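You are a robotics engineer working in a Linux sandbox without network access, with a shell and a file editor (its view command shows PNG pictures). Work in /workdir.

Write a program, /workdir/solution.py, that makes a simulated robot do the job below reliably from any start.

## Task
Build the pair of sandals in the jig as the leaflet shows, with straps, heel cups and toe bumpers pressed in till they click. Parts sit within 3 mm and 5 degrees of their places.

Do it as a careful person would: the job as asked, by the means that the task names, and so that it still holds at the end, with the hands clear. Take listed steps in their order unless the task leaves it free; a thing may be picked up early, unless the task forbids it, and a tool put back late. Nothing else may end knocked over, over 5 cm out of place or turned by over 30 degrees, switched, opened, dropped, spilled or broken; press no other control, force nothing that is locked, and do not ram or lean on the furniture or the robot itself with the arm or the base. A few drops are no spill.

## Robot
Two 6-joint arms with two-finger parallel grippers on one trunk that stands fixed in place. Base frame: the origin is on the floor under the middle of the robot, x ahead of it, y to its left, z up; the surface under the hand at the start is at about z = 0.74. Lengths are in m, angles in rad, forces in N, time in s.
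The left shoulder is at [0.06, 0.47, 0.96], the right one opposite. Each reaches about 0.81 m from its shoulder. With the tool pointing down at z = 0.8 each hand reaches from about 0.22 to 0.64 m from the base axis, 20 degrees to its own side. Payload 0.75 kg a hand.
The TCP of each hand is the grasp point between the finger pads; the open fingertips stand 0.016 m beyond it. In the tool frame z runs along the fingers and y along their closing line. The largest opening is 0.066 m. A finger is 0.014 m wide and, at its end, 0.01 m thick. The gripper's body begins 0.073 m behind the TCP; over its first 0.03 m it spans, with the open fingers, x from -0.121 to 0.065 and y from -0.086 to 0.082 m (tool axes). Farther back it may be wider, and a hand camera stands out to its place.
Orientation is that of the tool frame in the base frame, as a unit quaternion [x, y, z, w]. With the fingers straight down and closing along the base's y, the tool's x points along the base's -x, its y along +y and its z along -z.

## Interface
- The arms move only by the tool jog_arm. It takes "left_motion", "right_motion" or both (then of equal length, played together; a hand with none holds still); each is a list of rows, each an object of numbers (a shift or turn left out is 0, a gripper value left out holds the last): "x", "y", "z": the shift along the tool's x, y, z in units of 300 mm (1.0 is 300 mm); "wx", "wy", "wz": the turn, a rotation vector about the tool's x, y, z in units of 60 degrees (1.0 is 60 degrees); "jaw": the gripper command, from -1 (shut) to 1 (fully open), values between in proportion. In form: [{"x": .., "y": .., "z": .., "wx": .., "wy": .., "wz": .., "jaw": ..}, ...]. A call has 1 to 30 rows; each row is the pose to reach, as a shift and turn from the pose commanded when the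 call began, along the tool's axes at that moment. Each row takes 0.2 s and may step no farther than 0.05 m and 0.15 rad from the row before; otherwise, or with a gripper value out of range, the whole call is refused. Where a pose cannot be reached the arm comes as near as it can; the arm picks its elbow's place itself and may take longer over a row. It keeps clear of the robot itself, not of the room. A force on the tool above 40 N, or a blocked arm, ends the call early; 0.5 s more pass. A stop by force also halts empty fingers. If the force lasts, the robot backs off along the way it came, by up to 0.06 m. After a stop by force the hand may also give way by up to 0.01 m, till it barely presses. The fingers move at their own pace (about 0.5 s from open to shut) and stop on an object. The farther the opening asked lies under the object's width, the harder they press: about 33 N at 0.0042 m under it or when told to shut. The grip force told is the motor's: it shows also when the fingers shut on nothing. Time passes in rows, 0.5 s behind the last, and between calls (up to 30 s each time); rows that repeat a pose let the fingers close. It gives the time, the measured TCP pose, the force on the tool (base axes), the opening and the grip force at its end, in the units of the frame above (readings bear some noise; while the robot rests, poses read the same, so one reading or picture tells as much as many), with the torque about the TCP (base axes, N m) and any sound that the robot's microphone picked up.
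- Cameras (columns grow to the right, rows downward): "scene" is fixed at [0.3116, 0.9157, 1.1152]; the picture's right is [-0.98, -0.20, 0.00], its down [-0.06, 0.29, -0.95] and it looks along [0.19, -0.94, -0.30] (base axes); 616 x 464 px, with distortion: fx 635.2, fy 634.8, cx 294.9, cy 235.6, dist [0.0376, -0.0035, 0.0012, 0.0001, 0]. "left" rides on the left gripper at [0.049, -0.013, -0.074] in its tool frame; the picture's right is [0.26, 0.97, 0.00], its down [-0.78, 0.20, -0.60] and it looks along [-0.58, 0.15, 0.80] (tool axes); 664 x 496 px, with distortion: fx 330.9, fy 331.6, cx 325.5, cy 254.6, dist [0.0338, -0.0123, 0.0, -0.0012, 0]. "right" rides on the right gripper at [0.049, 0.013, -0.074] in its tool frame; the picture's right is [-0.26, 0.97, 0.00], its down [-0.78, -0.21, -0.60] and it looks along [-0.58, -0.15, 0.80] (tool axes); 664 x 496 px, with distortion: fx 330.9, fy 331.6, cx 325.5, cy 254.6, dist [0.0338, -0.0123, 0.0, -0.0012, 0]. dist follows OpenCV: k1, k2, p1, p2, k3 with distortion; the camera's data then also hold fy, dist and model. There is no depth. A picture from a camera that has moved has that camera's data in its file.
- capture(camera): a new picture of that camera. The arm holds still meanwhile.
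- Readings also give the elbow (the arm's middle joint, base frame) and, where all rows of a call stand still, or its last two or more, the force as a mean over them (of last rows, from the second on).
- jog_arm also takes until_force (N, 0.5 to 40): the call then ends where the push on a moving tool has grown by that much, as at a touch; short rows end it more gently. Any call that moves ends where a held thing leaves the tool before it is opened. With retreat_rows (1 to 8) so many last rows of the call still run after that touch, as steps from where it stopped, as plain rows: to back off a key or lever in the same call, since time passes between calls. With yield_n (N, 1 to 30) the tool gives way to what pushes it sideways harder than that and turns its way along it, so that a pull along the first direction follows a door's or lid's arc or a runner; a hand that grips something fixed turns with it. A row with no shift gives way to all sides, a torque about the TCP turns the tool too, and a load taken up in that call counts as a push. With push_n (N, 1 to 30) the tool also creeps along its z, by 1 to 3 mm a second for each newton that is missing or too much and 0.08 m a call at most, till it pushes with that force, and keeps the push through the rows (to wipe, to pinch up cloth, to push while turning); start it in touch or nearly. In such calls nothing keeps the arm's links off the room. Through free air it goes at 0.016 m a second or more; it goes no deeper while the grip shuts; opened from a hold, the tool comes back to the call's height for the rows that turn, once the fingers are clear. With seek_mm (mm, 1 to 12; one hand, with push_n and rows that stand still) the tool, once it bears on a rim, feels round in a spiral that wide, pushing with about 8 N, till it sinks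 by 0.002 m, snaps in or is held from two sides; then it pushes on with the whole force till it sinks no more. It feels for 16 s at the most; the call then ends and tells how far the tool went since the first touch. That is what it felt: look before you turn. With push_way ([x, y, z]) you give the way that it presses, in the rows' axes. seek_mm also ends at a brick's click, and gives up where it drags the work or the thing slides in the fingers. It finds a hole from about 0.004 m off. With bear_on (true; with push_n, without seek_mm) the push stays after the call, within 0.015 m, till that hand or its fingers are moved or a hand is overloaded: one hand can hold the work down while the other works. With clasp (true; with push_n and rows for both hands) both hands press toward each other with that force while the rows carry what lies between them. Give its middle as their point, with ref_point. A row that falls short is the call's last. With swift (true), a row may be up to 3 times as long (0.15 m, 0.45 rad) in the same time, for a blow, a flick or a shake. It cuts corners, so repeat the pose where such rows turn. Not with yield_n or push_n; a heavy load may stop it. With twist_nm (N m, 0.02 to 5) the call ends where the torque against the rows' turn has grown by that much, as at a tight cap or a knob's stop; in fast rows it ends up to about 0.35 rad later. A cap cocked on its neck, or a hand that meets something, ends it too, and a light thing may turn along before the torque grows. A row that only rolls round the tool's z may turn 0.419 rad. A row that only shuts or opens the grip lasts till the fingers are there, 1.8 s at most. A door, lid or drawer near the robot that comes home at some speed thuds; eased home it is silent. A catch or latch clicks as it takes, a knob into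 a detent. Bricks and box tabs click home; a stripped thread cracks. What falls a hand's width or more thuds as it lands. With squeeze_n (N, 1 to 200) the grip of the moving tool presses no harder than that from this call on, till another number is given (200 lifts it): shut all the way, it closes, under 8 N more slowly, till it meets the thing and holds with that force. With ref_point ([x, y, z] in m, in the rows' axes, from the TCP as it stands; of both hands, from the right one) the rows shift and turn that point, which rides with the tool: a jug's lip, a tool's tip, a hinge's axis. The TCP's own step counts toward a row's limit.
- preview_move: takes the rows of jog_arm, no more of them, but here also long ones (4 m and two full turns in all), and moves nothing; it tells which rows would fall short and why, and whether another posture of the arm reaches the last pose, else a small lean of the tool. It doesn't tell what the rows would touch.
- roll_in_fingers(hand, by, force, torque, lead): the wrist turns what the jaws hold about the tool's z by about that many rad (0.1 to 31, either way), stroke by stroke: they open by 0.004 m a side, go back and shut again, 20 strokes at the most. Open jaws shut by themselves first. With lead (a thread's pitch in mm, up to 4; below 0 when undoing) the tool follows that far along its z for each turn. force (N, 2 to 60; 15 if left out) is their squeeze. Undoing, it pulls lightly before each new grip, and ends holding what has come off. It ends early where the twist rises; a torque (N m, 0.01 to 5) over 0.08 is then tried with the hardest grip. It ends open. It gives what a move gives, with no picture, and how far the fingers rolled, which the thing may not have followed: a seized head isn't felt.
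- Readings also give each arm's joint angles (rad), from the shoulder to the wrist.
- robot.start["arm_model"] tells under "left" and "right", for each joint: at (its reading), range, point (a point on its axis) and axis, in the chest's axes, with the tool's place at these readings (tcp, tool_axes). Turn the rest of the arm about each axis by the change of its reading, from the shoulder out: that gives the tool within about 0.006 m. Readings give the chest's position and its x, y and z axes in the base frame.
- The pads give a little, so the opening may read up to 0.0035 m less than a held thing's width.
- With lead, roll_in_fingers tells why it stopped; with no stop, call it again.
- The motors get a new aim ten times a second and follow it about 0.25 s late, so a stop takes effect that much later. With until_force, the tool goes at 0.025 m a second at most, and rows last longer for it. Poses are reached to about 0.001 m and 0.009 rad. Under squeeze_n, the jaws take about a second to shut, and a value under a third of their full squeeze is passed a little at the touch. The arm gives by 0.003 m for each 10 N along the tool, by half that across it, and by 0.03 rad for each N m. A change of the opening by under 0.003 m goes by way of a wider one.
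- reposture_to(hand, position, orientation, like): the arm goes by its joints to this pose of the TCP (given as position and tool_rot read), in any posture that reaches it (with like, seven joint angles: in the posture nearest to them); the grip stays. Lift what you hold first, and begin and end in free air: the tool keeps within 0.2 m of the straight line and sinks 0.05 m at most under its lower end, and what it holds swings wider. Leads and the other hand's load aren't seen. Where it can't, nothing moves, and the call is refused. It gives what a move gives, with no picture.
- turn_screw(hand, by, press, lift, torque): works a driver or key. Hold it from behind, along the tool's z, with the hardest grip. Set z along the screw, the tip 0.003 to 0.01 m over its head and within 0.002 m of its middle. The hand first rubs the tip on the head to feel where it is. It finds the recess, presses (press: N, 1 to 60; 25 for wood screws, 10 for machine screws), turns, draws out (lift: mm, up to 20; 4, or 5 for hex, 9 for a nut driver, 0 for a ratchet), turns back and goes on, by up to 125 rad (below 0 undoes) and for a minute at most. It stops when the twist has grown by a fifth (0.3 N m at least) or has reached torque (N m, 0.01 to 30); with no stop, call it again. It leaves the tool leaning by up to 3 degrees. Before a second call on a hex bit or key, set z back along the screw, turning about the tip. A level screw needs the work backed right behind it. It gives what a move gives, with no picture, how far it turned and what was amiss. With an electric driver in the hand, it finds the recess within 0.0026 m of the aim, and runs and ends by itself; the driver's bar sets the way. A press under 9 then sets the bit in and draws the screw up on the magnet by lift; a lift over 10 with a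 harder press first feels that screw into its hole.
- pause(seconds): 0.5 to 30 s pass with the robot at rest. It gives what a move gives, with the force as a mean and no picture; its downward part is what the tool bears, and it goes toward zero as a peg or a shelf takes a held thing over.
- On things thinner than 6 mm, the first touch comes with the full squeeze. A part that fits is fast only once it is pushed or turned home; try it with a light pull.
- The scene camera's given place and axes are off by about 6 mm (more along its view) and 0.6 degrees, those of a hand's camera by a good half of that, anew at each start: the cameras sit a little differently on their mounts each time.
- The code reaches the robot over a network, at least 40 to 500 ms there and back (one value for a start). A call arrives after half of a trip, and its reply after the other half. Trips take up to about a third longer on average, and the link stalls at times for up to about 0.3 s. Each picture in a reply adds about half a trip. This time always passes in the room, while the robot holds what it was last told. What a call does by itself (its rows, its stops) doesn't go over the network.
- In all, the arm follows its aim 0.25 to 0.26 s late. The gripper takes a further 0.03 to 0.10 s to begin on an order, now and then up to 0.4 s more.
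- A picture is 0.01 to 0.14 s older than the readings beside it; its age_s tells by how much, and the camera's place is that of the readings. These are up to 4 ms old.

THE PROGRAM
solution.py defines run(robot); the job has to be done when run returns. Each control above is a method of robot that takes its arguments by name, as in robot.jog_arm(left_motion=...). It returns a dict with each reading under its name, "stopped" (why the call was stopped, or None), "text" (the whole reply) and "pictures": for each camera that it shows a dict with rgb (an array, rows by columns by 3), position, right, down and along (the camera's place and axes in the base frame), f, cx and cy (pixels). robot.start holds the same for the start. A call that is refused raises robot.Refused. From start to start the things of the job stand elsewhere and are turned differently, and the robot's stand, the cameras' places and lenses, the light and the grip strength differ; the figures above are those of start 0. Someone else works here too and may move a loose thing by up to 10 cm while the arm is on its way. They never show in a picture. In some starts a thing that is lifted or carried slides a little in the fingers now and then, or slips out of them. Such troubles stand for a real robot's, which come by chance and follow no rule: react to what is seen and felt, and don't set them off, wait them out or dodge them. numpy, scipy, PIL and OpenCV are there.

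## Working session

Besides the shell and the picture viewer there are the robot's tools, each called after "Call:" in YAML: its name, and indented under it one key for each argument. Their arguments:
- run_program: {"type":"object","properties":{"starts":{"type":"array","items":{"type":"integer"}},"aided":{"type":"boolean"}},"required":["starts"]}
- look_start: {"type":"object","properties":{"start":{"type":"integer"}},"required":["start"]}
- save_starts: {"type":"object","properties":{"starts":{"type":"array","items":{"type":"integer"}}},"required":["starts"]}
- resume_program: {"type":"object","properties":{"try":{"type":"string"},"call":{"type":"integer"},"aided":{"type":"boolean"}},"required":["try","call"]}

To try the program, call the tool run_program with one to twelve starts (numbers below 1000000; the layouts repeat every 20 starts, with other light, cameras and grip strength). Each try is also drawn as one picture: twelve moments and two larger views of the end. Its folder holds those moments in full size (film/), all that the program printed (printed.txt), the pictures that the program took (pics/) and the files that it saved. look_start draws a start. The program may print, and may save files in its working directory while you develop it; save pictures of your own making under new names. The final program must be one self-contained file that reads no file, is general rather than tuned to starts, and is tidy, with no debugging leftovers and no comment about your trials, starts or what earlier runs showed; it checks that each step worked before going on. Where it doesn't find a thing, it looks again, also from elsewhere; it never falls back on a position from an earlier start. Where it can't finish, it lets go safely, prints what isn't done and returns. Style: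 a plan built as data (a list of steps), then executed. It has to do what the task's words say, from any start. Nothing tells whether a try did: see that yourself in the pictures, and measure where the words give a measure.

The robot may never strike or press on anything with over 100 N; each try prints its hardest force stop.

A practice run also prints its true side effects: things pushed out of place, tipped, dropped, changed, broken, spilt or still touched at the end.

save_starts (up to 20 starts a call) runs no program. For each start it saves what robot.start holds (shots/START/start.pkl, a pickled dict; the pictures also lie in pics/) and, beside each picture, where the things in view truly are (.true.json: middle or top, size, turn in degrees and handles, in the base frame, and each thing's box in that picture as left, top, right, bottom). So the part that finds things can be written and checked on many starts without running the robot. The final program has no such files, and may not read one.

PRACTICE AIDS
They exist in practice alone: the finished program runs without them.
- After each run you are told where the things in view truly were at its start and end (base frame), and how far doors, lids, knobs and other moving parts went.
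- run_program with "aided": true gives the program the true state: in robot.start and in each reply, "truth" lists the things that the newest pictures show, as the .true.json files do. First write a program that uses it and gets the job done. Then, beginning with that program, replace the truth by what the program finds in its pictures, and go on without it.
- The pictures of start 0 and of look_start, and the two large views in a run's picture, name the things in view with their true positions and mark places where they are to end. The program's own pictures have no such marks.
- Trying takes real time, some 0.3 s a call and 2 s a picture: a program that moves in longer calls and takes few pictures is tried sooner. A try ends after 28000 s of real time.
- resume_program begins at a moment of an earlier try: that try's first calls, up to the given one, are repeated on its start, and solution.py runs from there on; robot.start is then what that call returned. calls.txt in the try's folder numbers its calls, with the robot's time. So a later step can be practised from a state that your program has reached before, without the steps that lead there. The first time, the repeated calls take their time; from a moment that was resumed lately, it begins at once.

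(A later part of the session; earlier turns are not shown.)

Call:
run_program:
  starts: [0,1,2,3]
  aided: true

```text
start 0: the program crashed; ended at 214 s after 137 calls; force stops 0; side effects: sd pad left is still touched; picture: runs/010_start0/film.png
truly, at the start (base frame, m): left outsole middle [0.487, 0.14, 0.746], turned -4.0 degrees; left footbed middle [0.445, 0.25, 0.746], turned -10.0 degrees; heel cushion middle [0.517, 0.38, 0.75], turned 15.0 degrees; ball cushion middle [0.579, 0.366, 0.75], turned 7.0 degrees; shank middle [0.464, 0.372, 0.747], turned -29.0 degrees; right outsole middle [0.482, -0.233, 0.746], turned -4.0 degrees; right footbed middle [0.48, -0.358, 0.746], turned 10.0 degrees; heel cushion middle [0.343, -0.425, 0.75], turned 29.0 degrees; ball cushion middle [0.455, -0.483, 0.75], turned 1.0 degrees; shank middle [0.467, -0.441, 0.747], turned 24.0 degrees; heel cup middle [0.64, -0.007, 0.77], turned 0.0 degrees; toe bumper middle [0.64, 0.076, 0.762], turned 0.0 degrees; instep strap middle [0.64, 0.159, 0.777], turned 0.0 degrees; middle strap middle [0.64, 0.242, 0.772], turned 0.0 degrees; toe strap middle [0.64, 0.325, 0.768], turned 0.0 degrees; heel cup middle [0.64, -0.093, 0.77], turned 0.0 degrees
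truly, at the end (base frame, m): left outsole middle [0.464, 0.01, 0.751], turned 0.0 degrees; left footbed middle [0.445, 0.25, 0.746], turned -10.0 degrees; heel cushion middle [0.399, 0.012, 0.76], turned 31.0 degrees; ball cushion middle [0.568, 0.368, 0.778], turned 11.0 degrees; shank middle [0.448, 0.013, 0.757], turned 0.0 degrees; right outsole middle [0.464, -0.11, 0.751], turned 0.0 degrees; right footbed middle [0.48, -0.358, 0.746], turned 10.0 degrees; heel cushion middle [0.343, -0.425, 0.75], turned 29.0 degrees; ball cushion middle [0.455, -0.483, 0.75], turned 1.0 degrees; shank middle [0.449, -0.113, 0.757], turned 0.0 degrees; heel cup middle [0.64, -0.007, 0.77], turned 0.0 degrees; middle strap middle [0.64, 0.242, 0.772], turned 0.0 degrees; toe strap middle [0.64, 0.325, 0.768], turned 0.0 degrees; heel cup middle [0.64, -0.093, 0.77], turned 0.0 degrees; toe bumper middle [0.64, -0.176, 0.762], turned 0.0 degrees; instep strap middle [0.64, -0.259, 0.777], turned 0.0 degrees
1.5  0.4  5. ] q2 0.668
[130 p47 205s] seen 0.9853950557688695 [ 0.4 -0.   0.  -0.  -0.   0.3]
      lag [131 207.2] l [ 0.9 -2.8  0.5 -1.7  1.1 -6. ] .+---+ aim [ 1.4  1.3 -3. ] play [ 3.6 13.6  4.9  1.3  0.4  5. ] q2 0.719
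[131 p47 207s] reach [-2.7  0.7 -2. ] [-0.3  0.4  0.7]
      lag [132 208.5] l [  4.4  -4.3  -8.4  -9.7   4.  -22.1] ++--.- aim [2.5 4.2 0.7] play [ 1.4 13.5  4.9  1.1  0.4  3.5] q2 0.721
[132 p47 208s] reach [-2.7  0.6 -3. ] [-0.3  0.4  0.5]
      lag [133 209.7] l [ 11.8  -5.8 -29.3 -31.6  15.  -27.5] +.--+- aim [8.2 3.8 1. ] play [ 1.4 13.5  4.9  1.1  0.3  3.3] q2 0.724
[133 p47 210s] reach [-2.6 -0.3 -4.4] [-0.9  0.3  1.8]
[133 p47 210s] far off
[134 p47 211s] gap 0.0207 0.022
[135 p48 211s] held 0.9460853231390588 [-1.6  0.  -3.7 -0.8  0.4  2. ]
      lag [136 213.4] l [  111.3   -10.2  -277.  -1736.7   118.7  -185.4] +--++- aim [ 99.5 201.8  16.6] play [ 1.6 11.9  6.4 44.1  3.2 10.1] q2 0.637
Traceback (most recent call last):
  File "solution.py", line 1446, in run
    _run(_Rec(robot))
    ~~~~^^^^^^^^^^^^^
  File "solution.py", line 1388, in run
    builder.do(step)
    ~~~~~~~~~~^^^^^^
  File "solution.py", line 1374, in do
    return self.fit_in(self.pick(part))
           ~~~~~~~~~~~^^^^^^^^^^^^^^^^^
  File "solution.py", line 1339, in fit_in
    self.travel(hand, self.tool_for(part, hover + 6))
    ~~~~~~~~~~~^^^^^^^^^^^^^^^^^^^^^^^^^^^^^^^^^^^^^^
  File "solution.py", line 1229, in travel
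    hand.move(shifted(target, UP * max(0, height - target[2, 3])))
    ~~~~~~~~~^^^^^^^^^^^^^^^^^^^^^^^^^^^^^^^^^^^^^^^^^^^^^^^^^^^^^
  File "solution.py", line 715, in move
    return self.follow(self.track_to(self.reading_for(target), step), push)
           ~~~~~~~~~~~^^^^^^^^^^^^^^^^^^^^^^^^^^^^^^^^^^^^^^^^^^^^^^^^^^^^^
  File "solution.py", line 699, in follow
    done = self.send(commands)
  File "solution.py", line 680, in send
    reply = self.robot.jog_arm(**{self.name + "_motion": motion})
  File "solution.py", line 1411, in call
    r = getattr(self._r, name)(**kw)
Refused: row 15 steps farther than a row can; nothing moved

start 1: the program crashed; ended at 300 s after 195 calls; force stops 0; side effects: sd pad right is still touched; picture: runs/010_start1/film.png
truly, at the start (base frame, m): left outsole middle [0.469, 0.135, 0.746], turned 1.0 degrees; left footbed middle [0.428, 0.257, 0.746], turned 8.0 degrees; heel cushion middle [0.356, 0.366, 0.75], turned 2.0 degrees; ball cushion middle [0.415, 0.388, 0.75], turned 22.0 degrees; shank middle [0.585, 0.354, 0.747], turned -19.0 degrees; right outsole middle [0.451, -0.249, 0.746], turned 2.0 degrees; right footbed middle [0.438, -0.359, 0.746], turned 10.0 degrees; heel cushion middle [0.386, -0.485, 0.75], turned -12.0 degrees; ball cushion middle [0.437, -0.47, 0.75], turned 3.0 degrees; shank middle [0.557, -0.475, 0.747], turned 11.0 degrees; heel cup middle [0.64, -0.007, 0.77], turned 0.0 degrees; toe bumper middle [0.64, 0.076, 0.762], turned 0.0 degrees; instep strap middle [0.64, 0.159, 0.777], turned 0.0 degrees; middle strap middle [0.64, 0.242, 0.772], turned 0.0 degrees; toe strap middle [0.64, 0.325, 0.768], turned 0.0 degrees; heel cup middle [0.64, -0.093, 0.77],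 turned 0.0 degrees
truly, at the end (base frame, m): left outsole middle [0.465, 0.01, 0.751], turned 0.0 degrees; left footbed middle [0.428, 0.257, 0.746], turned 8.0 degrees; heel cushion middle [0.402, 0.013, 0.762], turned 23.0 degrees; ball cushion middle [0.502, 0.01, 0.76], turned 0.0 degrees; shank middle [0.45, 0.013, 0.757], turned 0.0 degrees; right outsole middle [0.464, -0.111, 0.751], turned 0.0 degrees; right footbed middle [0.496, -0.27, 0.746], turned 23.0 degrees; heel cushion middle [0.399, -0.113, 0.76], turned -28.0 degrees; ball cushion middle [0.53, -0.135, 0.818], turned -22.0 degrees; shank middle [0.448, -0.113, 0.757], turned -1.0 degrees; heel cup middle [0.64, -0.007, 0.77], turned 0.0 degrees; toe bumper middle [0.64, 0.076, 0.762], turned 0.0 degrees; instep strap middle [0.64, 0.159, 0.777], turned 0.0 degrees; middle strap middle [0.64, 0.242, 0.772], turned 0.0 degrees; toe strap middle [0.64, 0.325, 0.768], turned 0.0 degrees; heel cup middle [0.64, -0.093, 0.77], turned 0.0 degrees
  0.6  1.8 16.4] q2 0.286
      lag [189 289.9] r [  55.6    8.6 -209.6   69.4  339.8  371.6] ++--++ aim [57.   9.  77.3] play [ 1.2 15.1  8.   0.6  1.7 16.4] q2 0.792
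      lag [191 294.2] r [ 124.8  168.  -265.7 -429.1  521.6  369.3] +++--+ aim [ 138.  -150.8   75.4] play [ 1.4 15.9  6.5  0.3  3.6 15.5] q2 0.733
[192 p66 294s] hover [ 20.4 -50.8  -0.5   8.4  -6.9 -11.8] 0.9356152477683919 [('rack', 0.73), ('jig', 0.89), ('right ball cushion', 0.94), ('right outsole', 0.72), ('right instep strap', 0.9), ('right toe bumper', 0.86)]
      lag [193 298.6] r [  380.5   311.9  -325.3 -1256.4  -211.5   787.7] +++--+ aim [239.7 -80.2  18.3] play [ 1.5 16.   6.5  0.3  3.7 15.4] q2 0.567
[194 p67 299s] hover [ 33.3 -20.3  60.2  26.2 -22.4 -14.4] 0.9419273861562403 [('right heel cup', 0.94), ('left heel cup', 0.89), ('rack', 0.78), ('jig', 0.96), ('right ball cushion', 0.94), ('right outsole', 0.95)]
Traceback (most recent call last):
  File "solution.py", line 1446, in run
    _run(_Rec(robot))
    ~~~~^^^^^^^^^^^^^
  File "solution.py", line 1388, in run
    builder.do(step)
    ~~~~~~~~~~^^^^^^
  File "solution.py", line 1374, in do
    return self.fit_in(self.pick(part))
           ~~~~~~~~~~~^^^^^^^^^^^^^^^^^
  File "solution.py", line 1343, in fit_in
    self.line_up(hand, grasp, hover, aside)
    ~~~~~~~~~~~~^^^^^^^^^^^^^^^^^^^^^^^^^^^
  File "solution.py", line 1322, in line_up
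    hand.approach(self.tool_for(part, height, aside))
    ~~~~~~~~~~~~~^^^^^^^^^^^^^^^^^^^^^^^^^^^^^^^^^^^^
  File "solution.py", line 723, in approach
    return self.follow(self.track_to(self.forward(before)[0], 0.02) + [before, (before + 2 * goal) / 3, goal])
           ~~~~~~~~~~~^^^^^^^^^^^^^^^^^^^^^^^^^^^^^^^^^^^^^^^^^^^^^^^^^^^^^^^^^^^^^^^^^^^^^^^^^^^^^^^^^^^^^^^^
  File "solution.py", line 699, in follow
    done = self.send(commands)
  File "solution.py", line 680, in send
    reply = self.robot.jog_arm(**{self.name + "_motion": motion})
  File "solution.py", line 1411, in call
    r = getattr(self._r, name)(**kw)
Refused: row 9 steps farther than a row can; nothing moved

start 2: the program crashed; ended at 327 s after 240 calls; force stops 3, the hardest at 55 N; side effects: none; picture: runs/010_start2/film.png
truly, at the start (base frame, m): left outsole middle [0.439, 0.132, 0.746], turned -3.0 degrees; left footbed middle [0.439, 0.242, 0.746], turned 9.0 degrees; heel cushion middle [0.36, 0.371, 0.75], turned 4.0 degrees; ball cushion middle [0.477, 0.375, 0.75], turned -14.0 degrees; shank middle [0.573, 0.323, 0.747], turned 23.0 degrees; right outsole middle [0.46, -0.241, 0.746], turned -2.0 degrees; right footbed middle [0.455, -0.344, 0.746], turned -2.0 degrees; heel cushion middle [0.427, -0.468, 0.75], turned -11.0 degrees; ball cushion middle [0.479, -0.49, 0.75], turned 9.0 degrees; shank middle [0.562, -0.458, 0.747], turned -6.0 degrees; heel cup middle [0.64, -0.007, 0.77], turned 0.0 degrees; toe bumper middle [0.64, 0.076, 0.762], turned 0.0 degrees; instep strap middle [0.64, 0.159, 0.777], turned 0.0 degrees; middle strap middle [0.64, 0.242, 0.772], turned 0.0 degrees; toe strap middle [0.64, 0.325, 0.768], turned 0.0 degrees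; heel cup middle [0.64, -0.093, 0.77], turned 0.0 degrees
truly, at the end (base frame, m): left outsole middle [0.465, 0.01, 0.751], turned 0.0 degrees; left footbed middle [0.439, 0.242, 0.746], turned 9.0 degrees; heel cushion middle [0.4, 0.013, 0.76], turned 14.0 degrees; ball cushion middle [0.454, 0.316, 0.75], turned -27.0 degrees; right outsole middle [0.464, -0.11, 0.751], turned 0.0 degrees; right footbed middle [0.506, -0.273, 0.746], turned -4.0 degrees; heel cushion middle [0.427, -0.468, 0.75], turned -11.0 degrees; ball cushion middle [0.479, -0.49, 0.75], turned 9.0 degrees; shank middle [0.448, -0.113, 0.757], turned 0.0 degrees; heel cup middle [0.64, -0.007, 0.77], turned 0.0 degrees; toe bumper middle [0.64, 0.076, 0.762], turned 0.0 degrees; instep strap middle [0.64, 0.159, 0.777], turned 0.0 degrees; middle strap middle [0.64, 0.242, 0.772], turned 0.0 degrees; toe strap middle [0.64, 0.325, 0.768], turned 0.0 degrees; heel cup middle [0.64, -0.093, 0.77], turned 0.0 degrees; toe bumper middle [0.64, -0.176, 0.762], turned 0.0 degrees
s] reach [-4.7 -7.6 -5.2] [  6.8   4.5 -10.1]
      lag [237 320.3] l [-167.3  -72.8  238.1   13.  -347.5 -679.9] --++-. aim [-76.6  69.8 -99.8] play [8.8 4.8 6.7 0.9 2.  2.1] q2 0.518
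[237 p94 320s] reach [-11.6 -27.6  -4. ] [ 9.   9.1 -9.7]
      lag [238 323.2] l [ -595.3  -613.2  1456.3  -360.4 -1898.7  -778.3] --++-- aim [ 116.8   -3.8 -405.8] play [ 5.   5.   6.5  0.3  1.8 -4. ] q2 0.574
[238 p94 323s] reach [ -83.4 -198.1   44.3] [ 15.1  17.7 -13.8]
[238 p94 323s] far off
[239 p94 325s] gap 0.0001 0.022
[239 p94 325s] TROUBLE the fingers did not close on the left ball cushion
Traceback (most recent call last):
  File "solution.py", line 1374, in do
    return self.fit_in(self.pick(part))
                       ~~~~~~~~~^^^^^^
  File "solution.py", line 1292, in pick
    raise Trouble(f"the fingers did not close on the {part}")
<run_path>.Trouble: the fingers did not close on the left ball cushion

During handling of the above exception, another exception occurred:

Traceback (most recent call last):
  File "solution.py", line 1446, in run
    _run(_Rec(robot))
    ~~~~^^^^^^^^^^^^^
  File "solution.py", line 1388, in run
    builder.do(step)
    ~~~~~~~~~~^^^^^^
  File "solution.py", line 1381, in do
    hand.move(shifted(hand.tool, UP * 0.05))
    ~~~~~~~~~^^^^^^^^^^^^^^^^^^^^^^^^^^^^^^^
  File "solution.py", line 715, in move
    return self.follow(self.track_to(self.reading_for(target), step), push)
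           ~~~~~~~~~~~^^^^^^^^^^^^^^^^^^^^^^^^^^^^^^^^^^^^^^^^^^^^^^^^^^^^^
  File "solution.py", line 699, in follow
    done = self.send(commands)
  File "solution.py", line 678, in send
    values = [np.r_[s[:3, 3] / 0.3, rotvec(s[:3, :3]) / (60 * DEG), 2 * self.opening / OPEN - 1] for s in steps]
                                    ~~~~~~^^^^^^^^^^^
  File "solution.py", line 26, in rotvec
    return Rotation.from_matrix(matrix).as_rotvec()
           ~~~~~~~~~~~~~~~~~~~~^^^^^^^^
  File "scipy/spatial/transform/_rotation.pyx", line 1143, in scipy.spatial.transform._rotation.Rotation.from_matrix
ValueError: Non-positive determinant (left-handed or null coordinate frame) in rotation matrix 0: [[5.73052145e+18 4.54444885e+19 9.04024587e+18]
 [4.54444884e+19 3.60386319e+20 7.16914425e+19]
 [9.04024587e+18 7.16914425e+19 1.42615373e+19]].

start 3: the program crashed; ended at 392 s after 286 calls; force stops 5, the hardest at 57 N; side effects: sd heel left is still touched; picture: runs/010_start3/film.png
truly, at the start (base frame, m): left outsole middle [0.492, 0.15, 0.746], turned -1.0 degrees; left footbed middle [0.443, 0.256, 0.746], turned 0.0 degrees; heel cushion middle [0.406, 0.362, 0.75], turned 16.0 degrees; ball cushion middle [0.451, 0.355, 0.75], turned 1.0 degrees; shank middle [0.5, 0.391, 0.747], turned 6.0 degrees; right outsole middle [0.437, -0.227, 0.746], turned 0.0 degrees; right footbed middle [0.434, -0.37, 0.746], turned -3.0 degrees; heel cushion middle [0.37, -0.441, 0.75], turned -4.0 degrees; ball cushion middle [0.415, -0.487, 0.75], turned 11.0 degrees; shank middle [0.529, -0.485, 0.747], turned -4.0 degrees; heel cup middle [0.64, -0.007, 0.77], turned 0.0 degrees; toe bumper middle [0.64, 0.076, 0.762], turned 0.0 degrees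; instep strap middle [0.64, 0.159, 0.777], turned 0.0 degrees; middle strap middle [0.64, 0.242, 0.772], turned 0.0 degrees; toe strap middle [0.64, 0.325, 0.768], turned 0.0 degrees; heel cup middle [0.64, -0.093, 0.77], turned 0.0 degrees
truly, at the end (base frame, m): left outsole middle [0.464, 0.01, 0.751], turned 0.0 degrees; left footbed middle [0.464, 0.011, 0.763], turned 0.0 degrees; heel cushion middle [0.399, 0.013, 0.76], turned 0.0 degrees; ball cushion middle [0.5, 0.01, 0.76], turned 0.0 degrees; right outsole middle [0.464, -0.11, 0.751], turned 0.0 degrees; right footbed middle [0.464, -0.111, 0.763], turned 0.0 degrees; heel cushion middle [0.399, -0.113, 0.76], turned -20.0 degrees; ball cushion middle [0.5, -0.11, 0.76], turned 0.0 degrees; heel cup middle [0.372, 0.0, 0.799], turned 12.0 degrees; toe bumper middle [0.64, 0.076, 0.762], turned 0.0 degrees; instep strap middle [0.64, 0.159, 0.777], turned 0.0 degrees; middle strap middle [0.64, 0.242, 0.772], turned 0.0 degrees; toe strap middle [0.64, 0.325, 0.768], turned 0.0 degrees; heel cup middle [0.64, -0.093, 0.77], turned 0.0 degrees; toe bumper middle [0.64, -0.176, 0.762], turned 0.0 degrees; instep strap middle [0.64, -0.259, 0.777], turned 0.0 degrees
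  lag [280 384.4] r [ -2.9  -9.6 -34.2  86.4 -31.8  27.1] ++--++ aim [-10.6  33.2  22.4] play [ 5.4  8.6  4.3  2.1 -0.6  3.8] q2 0.724
[281 p96 384s] hover [ 1.7  0.4 24.9 -4.6 -5.9  5.7] 0.7951408683620869 [('left heel cup', 0.8), ('right footbed', 0.78), ('jig', 0.54), ('left footbed', 0.67)]
      lag [282 387.4] r [-22.3  -5.4 -48.5  83.3 -55.7  76.8] ++--++ aim [-13.6  45.6  27.2] play [ 5.4  8.7  4.3  2.  -0.6  3.7] q2 0.731
[283 p97 387s] hover [  1.3  -6.6  20.8  -8.7 -10.2   9.1] 0.7997642099974605 [('left heel cup', 0.8), ('right footbed', 0.81), ('jig', 0.69), ('left footbed', 0.71)]
      lag [284 391.3] r [-66.3  -1.3 -92.1   9.4 -86.3 119.5] ++--++ aim [-1.2 56.1 21.2] play [ 5.4  8.8  4.3  1.9 -0.5  3.6] q2 0.73
[285 p98 391s] hover [ -4.6 -15.9  22.6 -15.8 -12.8  11.2] 0.7592081099205815 [('left heel cup', 0.76), ('right footbed', 0.83), ('jig', 0.72), ('left footbed', 0.68)]
Traceback (most recent call last):
  File "solution.py", line 1446, in run
    _run(_Rec(robot))
    ~~~~^^^^^^^^^^^^^
  File "solution.py", line 1388, in run
    builder.do(step)
    ~~~~~~~~~~^^^^^^
  File "solution.py", line 1374, in do
    return self.fit_in(self.pick(part))
           ~~~~~~~~~~~^^^^^^^^^^^^^^^^^
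  File "solution.py", line 1343, in fit_in
    self.line_up(hand, grasp, hover, aside)
    ~~~~~~~~~~~~^^^^^^^^^^^^^^^^^^^^^^^^^^^
  File "solution.py", line 1322, in line_up
    hand.approach(self.tool_for(part, height, aside))
    ~~~~~~~~~~~~~^^^^^^^^^^^^^^^^^^^^^^^^^^^^^^^^^^^^
  File "solution.py", line 723, in approach
    return self.follow(self.track_to(self.forward(before)[0], 0.02) + [before, (before + 2 * goal) / 3, goal])
           ~~~~~~~~~~~^^^^^^^^^^^^^^^^^^^^^^^^^^^^^^^^^^^^^^^^^^^^^^^^^^^^^^^^^^^^^^^^^^^^^^^^^^^^^^^^^^^^^^^^
  File "solution.py", line 699, in follow
    done = self.send(commands)
  File "solution.py", line 680, in send
    reply = self.robot.jog_arm(**{self.name + "_motion": motion})
  File "solution.py", line 1411, in call
    r = getattr(self._r, name)(**kw)
Refused: row 6 steps farther than a row can; nothing moved
```

```bash
cd /workdir && ls && wc -l src/*.py dev.py mk.py && cat src/a_head.py src/b_shapes.py src/c_models.py
```

```text
build.py
dev.py
explore_lib.py
kin.py
mk.py
mkexp.py
params.json
params.py
pics
runs
shots
solution.py
src
start0
tmp
   87 src/a_head.py
  137 src/b_shapes.py
  127 src/c_models.py
  180 src/d_picture.py
  202 src/e_arm.py
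  303 src/f_world.py
  104 src/g_plan.py
  248 src/h_job.py
   57 dev.py
    4 mk.py
 1449 total
"""Builds the pair of sandals in the jig, in the order of the leaflet."""
import itertools
from collections import namedtuple

import cv2
import numpy as np
from scipy.interpolate import CubicSpline
from scipy.spatial.transform import Rotation

MM = 0.001
DEG = np.pi / 180
TABLE = 0.74
UP = np.array([0.0, 0.0, 1.0])
HANDS = ("left", "right")


# ---------------------------------------------------------------- poses (4 x 4 matrices)

def rot(vector):
    return cv2.Rodrigues(np.array(vector, float))[0]


def rotvec(matrix):
    return Rotation.from_matrix(matrix).as_rotvec()


def rx(angle):
    return rot([angle, 0, 0])


def ry(angle):
    return rot([0, angle, 0])


def rz(angle):
    return rot([0, 0, angle])


def pose(position=(0, 0, 0), axes=None):
    out = np.eye(4)
    out[:3, 3] = position
    if axes is not None:
        out[:3, :3] = axes
    return out


def inverse(a):
    return pose(-a[:3, :3].T @ a[:3, 3], a[:3, :3].T)


def apply(a, points):
    return np.asarray(points) @ a[:3, :3].T + a[:3, 3]


def nudged(a, delta):
    """The pose shifted by delta[:3] and turned about its origin by delta[3:], in the outer axes."""
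    return pose(a[:3, 3] + delta[:3], rot(delta[3:]) @ a[:3, :3])


def shifted(a, shift):
    return pose(a[:3, 3] + shift, a[:3, :3])


def difference(a, b):
    """The nudge that takes pose b to pose a."""
    return np.r_[a[:3, 3] - b[:3, 3], rotvec(a[:3, :3] @ b[:3, :3].T)]


def turned(axes):
    """Takes a nudge into other axes."""
    out = np.zeros((6, 6))
    out[:3, :3] = out[3:, 3:] = axes
    return out


def yaw_of(a):
    return np.arctan2(a[1, 0], a[0, 0])


def unit(vectors):
    return vectors / np.maximum(np.linalg.norm(vectors, axis=-1, keepdims=True), 1e-12)


def norm(vector):
    return float(np.linalg.norm(vector))


# ---------------------------------------------------------------- shapes (outlines in mm)

def resampled(points, step=0.25):
    """A closed outline with evenly spaced points, counter-clockwise."""
    points = np.asarray(points, float)
    ring = np.vstack([points, points[:1]])
    if np.sum(ring[:-1, 0] * ring[1:, 1] - ring[1:, 0] * ring[:-1, 1]) < 0:
        ring = ring[::-1]
    along = np.r_[0, np.cumsum(np.linalg.norm(np.diff(ring, axis=0), axis=1))]
    at = np.linspace(0, along[-1], int(along[-1] / step), endpoint=False)
    return np.c_[np.interp(at, along, ring[:, 0]), np.interp(at, along, ring[:, 1])]


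def curve(points, closed=False, count=300):
    points = np.asarray(points, float)
    if closed:
        points = np.vstack([points, points[:1]])
    along = np.r_[0, np.cumsum(np.linalg.norm(np.diff(points, axis=0), axis=1))]
    spline = CubicSpline(along, points, bc_type="periodic" if closed else "not-a-knot")
    return spline(np.linspace(0, along[-1], count, endpoint=not closed))


def oblong(x, y, length, width, radius):
    corners = []
    for quarter, (sx, sy) in enumerate(((1, 1), (-1, 1), (-1, -1), (1, -1))):
        angle = (quarter + np.linspace(0, 1, 13)) * np.pi / 2
        corners.append(np.c_[x + sx * (length / 2 - radius) + radius * np.cos(angle),
                             y + sy * (width / 2 - radius) + radius * np.sin(angle)])
    return np.vstack(corners)


def disc(x, y, diameter):
    return oblong(x, y, diameter, diameter, diameter / 2)


def band(line, width, rounded=False):
    """The outline of a strip along a line, with square or round ends."""
    tangent = unit(np.gradient(line, axis=0))
    side = tangent[:, ::-1] * [-1, 1]
    angle = np.linspace(0, np.pi, 13)[1:-1, None]
    outline = []
    for sign, end in ((1, -1), (-1, 0)):
        outline.append((line + sign * side * width / 2)[::sign])
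        if rounded:
            outline.append(line[end] + sign * width / 2 * (np.cos(angle) * side[end] + np.sin(angle) * tangent[end]))
    return np.vstack(outline)


def both_halves(half, axis):
    """A line from its first half, which ends on the mirror line."""
    half = np.asarray(half, float)
    return np.vstack([half, half[-2::-1] * np.where(np.arange(2) == axis, -1, 1)])


Edges = namedtuple("Edges", "point normal tangent colour rim doubt")


class Prism:
    """An outline with holes, extruded from low to high along the z of its axes, with bevelled rims."""
    CELL = 0.4

    def __init__(self, outline, low, high, colour, bevel=(0, 0), holes=(), hole_bevel=0.0, axes=np.eye(3),
                 doubt=0.3, hidden=()):
        self.low, self.high, self.colour, self.axes = low, high, colour, axes
        self.bevel, self.hole_bevel, self.doubt, self.hidden = bevel, hole_bevel, doubt, hidden
        self.loops = [resampled(outline)] + [resampled(hole)[::-1] for hole in holes]
        self.normals = [unit(np.roll(loop, -2, 0) - np.roll(loop, 2, 0))[:, ::-1] * [1, -1] for loop in self.loops]
        self.box = np.array([[*self.loops[0].min(0), low], [*self.loops[0].max(0), high]])
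        self.corner = self.box[0, :2] - 2
        filled = np.zeros(((self.box[1, :2] + 2 - self.corner) / self.CELL).astype(int)[::-1], np.uint8)
        cv2.fillPoly(filled, [np.int32((loop - self.corner) / self.CELL * 16) for loop in self.loops], 1, shift=4)
        self.depth_map = (cv2.distanceTransform(filled, cv2.DIST_L2, 5) - 1) * self.CELL

    def rims(self):
        """Points round the lower and the upper rim (metres, in the body's frame)."""
        loop = self.loops[0][::6]
        return np.array([np.c_[loop, np.full(len(loop), level)] for level in (self.low, self.high)]) @ self.axes.T * MM

    def depth(self, points):
        """How far points (mm, in the prism's axes) lie inside it; negative outside."""
        cell = np.rint((points[..., :2] - self.corner) / self.CELL).astype(int)
        rows, columns = self.depth_map.shape
        side = self.depth_map[np.clip(cell[..., 1], 0, rows - 1), np.clip(cell[..., 0], 0, columns - 1)]
        under, over = self.high - points[..., 2], points[..., 2] - self.low
        return np.minimum.reduce([side, under, over, (side + under - self.bevel[1]) * 0.7,
                                  (side + over - self.bevel[0]) * 0.7])

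    def hides(self, eye, points):
        """Which points the prism hides from the eye (metres, in the body's frame)."""
        eye, points = eye @ self.axes / MM, points @ self.axes / MM
        way = np.where(abs(eye - points) < 1e-9, 1e-9, eye - points)
        cuts = (self.box[:, None] - points) / way
        first, last = np.maximum(cuts.min(0).max(1), 0), np.minimum(cuts.max(0).min(1), 1)
        hit = np.flatnonzero(first < last)
        out = np.zeros(len(points), bool)
        if len(hit):
            at = first[hit, None] + (last - first)[hit, None] * np.linspace(0.01, 0.99, 28)
            out[hit] = self.depth(points[hit, None] + at[..., None] * way[hit, None]).max(1) > 0.45
        return out

    def edges(self, eye, spacing):
        """Points along the contours that the eye sees, about spacing (mm) apart."""
        eye = eye @ self.axes / MM
        found = []

        def add(point, normal, tangent, is_hole):
            count = len(point)
            found.append((point, normal, tangent, np.full(count, is_hole),
                          np.full(count, self.doubt * (0.4 if is_hole else 1))))

        add(*np.zeros((3, 0, 3)), False)
        for number, (loop, normals) in enumerate(zip(self.loops, self.normals)):
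            is_hole = number > 0
            stride = max(1, min(int(spacing / 0.25), len(loop) // 12))
            flat, wall = (np.c_[v[::stride], np.zeros(len(v[::stride]))] for v in (loop, normals))
            for name, level, sign, bevel in (("low", self.low, -1, self.bevel[0]), ("high", self.high, 1, self.bevel[1])):
                if name in self.hidden and not is_hole or is_hole and (eye[2] - level) * sign < 0:
                    continue
                bevel = self.hole_bevel if is_hole else bevel
                sight, cap = flat + UP * level - eye, UP * sign
                a, b = np.sum(wall * sight, 1)[:, None], (sight @ cap)[:, None]
                keep = (a * b < 0)[:, 0] | is_hole
                normal = wall if is_hole else unit(abs(b) * wall + abs(a) * cap)
                point = flat + UP * level - bevel * np.where((abs(a) > abs(b)) | is_hole, wall, cap)
                add(point[keep], normal[keep], np.cross(UP, wall)[keep], is_hole)
            if not is_hole:
                facing = np.sum(normals * (loop - eye[:2]), 1) > 0
                levels = np.arange(self.low + self.bevel[0] + spacing / 2, self.high - self.bevel[1] - 0.5, spacing)
                for at in np.flatnonzero(facing != np.roll(facing, 1)):
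                    normal = unit(np.r_[(loop[at] - eye[:2])[::-1] * [1, -1], 0])
                    ones = np.ones((len(levels), 1))
                    add(np.c_[ones * loop[at], levels], ones * normal * np.sign(normal[:2] @ normals[at]), ones * UP, False)
        point, normal, tangent, rim, doubt = (np.concatenate(column) for column in zip(*found))
        return Edges(point @ self.axes.T * MM, normal @ self.axes.T, tangent @ self.axes.T,
                     np.full(len(point), self.colour, object), rim, doubt * MM)


# ---------------------------------------------------------------- the things of the job (mm; left sandal, toe to +x)

SOLE = curve(@sole@, closed=True)
POCKETS = {"heel cushion": @heel@, "shank": @shank@, "ball cushion": @ball@}
INSERTS = {"heel cushion": (22, 22, 11), "shank": (48, 10, @shankr@), "ball cushion": (32, 22, @ballr@)}
SOCKETS = {"heel cup": @cuph@,
           "toe bumper": @bumh@,
           "instep strap": @insh@,
           "middle strap": @midh@,
           "toe strap": @toeh@}
WALLS = {"heel cup": (@cup@, @cupw@, @cuptop@),
         "toe bumper": (@bum@, @bumw@, @bumtop@)}
ARCHES = {"instep strap": @ins@,
          "middle strap": @mid@,
          "toe strap": @toe@}
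COLOURS = {"outsole": "white", "footbed": "cork", "shank": "black", "heel cushion": "blue", "ball cushion": "pink",
           "heel cup": "teal", "toe bumper": "purple", "instep strap": "red", "middle strap": "orange",
           "toe strap": "yellow"}
SOLE_HEIGHT, TREAD, PEG = 12.0, @tread@, @peg@
PLATE, NEST = @plate@, @nest@
RACK = @rack@
RACK_PLACES = dict(zip(SOCKETS, zip((@cupx@, @bumx@, 0, 0, 0), @slots@)))
ACROSS = np.array([[0.0, 0, 1], [1, 0, 0], [0, 1, 0]])


def pegs_of(kind):
    return np.array(SOCKETS[kind]) - np.mean(SOCKETS[kind], 0)


def pocket(kind):
    length, width, radius = INSERTS[kind]
    return oblong(*POCKETS[kind], length + @clear@, width + @clear@, radius + @clear@ / 2)


def sole_prisms(kind, side):
    flip = [1, side]
    pockets = [name for name in POCKETS if kind == "outsole" or name != "shank"]
    holes = [disc(x, y, @hole@) for places in SOCKETS.values() for x, y in places] + [pocket(name) for name in pockets]
    holes = [hole * flip for hole in holes]
    if kind == "footbed":
        return [Prism(SOLE * flip, 0, SOLE_HEIGHT, "cork", (@bedbev@, @bedbev@), holes, hidden=["low"])]
    return [Prism(SOLE * flip, TREAD, SOLE_HEIGHT, "white", (0, @solebev@), holes, hidden=["low"]),
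            Prism(SOLE * flip, 0, TREAD, "brown", hidden=["low", "high"], doubt=2)]


def part_prisms(kind, side):
    """A part's shape. Its origin is under its middle; that of a pegged part is where the pegs begin."""
    colour = COLOURS[kind]
    if kind in ("outsole", "footbed"):
        return sole_prisms(kind, side)
    if kind in INSERTS:
        height, bevel = (14, @shankbev@) if kind == "shank" else (20, @cushbev@)
        return [Prism(oblong(0, 0, *INSERTS[kind]), 0, height, colour, (bevel, bevel), doubt=0.2)]
    if kind in WALLS:
        half, width, height = WALLS[kind]
        body = Prism(band(curve(both_halves(half, 1)), width, True), 0, height, colour, (0, @cupbev@), doubt=0.2)
    else:
        arch = curve(both_halves(ARCHES[kind], 0))
        outline = band(arch, np.interp(arch[:, 1:], (0, arch[:, 1].max()), @strapw@))
        body = Prism(outline, -8, 8, colour, (@strapbev@, @strapbev@), axes=ACROSS, doubt=0.25)
    return [body] + [Prism(disc(x, y, @pegd@), -PEG, 0, "peg", (@pegbev@, 0), doubt=0.15, hidden=["high"])
                     for x, y in pegs_of(kind)]


def jig_prisms():
    length, width, height = PLATE
    prisms = [Prism(oblong(0, 0, length, width, @plater@), 0, height, "green", (0, 0.5), doubt=0.5)]
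    loop = resampled(SOLE)
    outward = unit(np.roll(loop, -8, 0) - np.roll(loop, 8, 0))[:, ::-1] * [1, -1]
    line = loop + outward * (@ribgap@ + @ribw@ / 2)
    heel_end, toe_end = @ribends@
    for chosen in (loop[:, 0] < heel_end, loop[:, 0] > toe_end):
        start = np.argmax(chosen & ~np.roll(chosen, 1))
        rib = band(np.roll(line, -start, 0)[:chosen.sum():4], @ribw@) + NEST
        prisms += [Prism(rib * [1, side], height, height + @ribh@, "grey", (0, @ribbev@)) for side in (1, -1)]
    return prisms


def rack_prisms():
    length, width, height = RACK
    holes = [disc(x + dx, side * y + dy, @hole@) for kind, (x, y) in RACK_PLACES.items()
             for side in (1, -1) for dx, dy in pegs_of(kind)]
    return [Prism(oblong(0, 0, width, length, @rackr@), 0, height, "green", (0, @rackbev@), holes, doubt=0.5)]


def rack_place(kind, side):
    x, y = RACK_PLACES[kind]
    return pose(np.array([x, side * y, RACK[2]]) * MM)


def seat(kind, side):
    """Where a part belongs: an outsole in the jig, the others in the frame of the sole that takes them."""
    if kind == "outsole":
        place = (*NEST, PLATE[2])
    elif kind == "footbed":
        place = (0, 0, SOLE_HEIGHT)
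    elif kind in POCKETS:
        place = (*POCKETS[kind], TREAD)
    else:
        place = (*np.mean(SOCKETS[kind], 0), SOLE_HEIGHT)
    return pose(np.array(place) * [MM, side * MM, MM])


class Body:
    """A rigid thing. Its pose is given in its parent: the base frame (None), another body or a hand's tool."""

    def __init__(self, kind, side, prisms):
        self.kind, self.side, self.prisms = kind, side, prisms
        self.parent, self.pose, self.slot, self.quality = None, None, None, None
        self.rims = [prism.rims() for prism in prisms]
        self.points = np.vstack([rims.reshape(-1, 3) for rims in self.rims])
        self.box = np.array([self.points.min(0), self.points.max(0)])
        self.middle, self.radius = self.box.mean(0), norm(self.box[1] - self.box[0]) / 2

    def __str__(self):
        return {1: "left ", -1: "right ", 0: ""}[self.side] + self.kind

    def edges(self, eye, spacing):
        return Edges(*(np.concatenate(column) for column in zip(*(p.edges(eye, spacing) for p in self.prisms))))

    def hides(self, eye, points):
        return np.any([prism.hides(eye, points) for prism in self.prisms], 0)

    def holds(self, points):
        return np.any([prism.depth(points @ prism.axes / MM) > 0 for prism in self.prisms], 0)
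```

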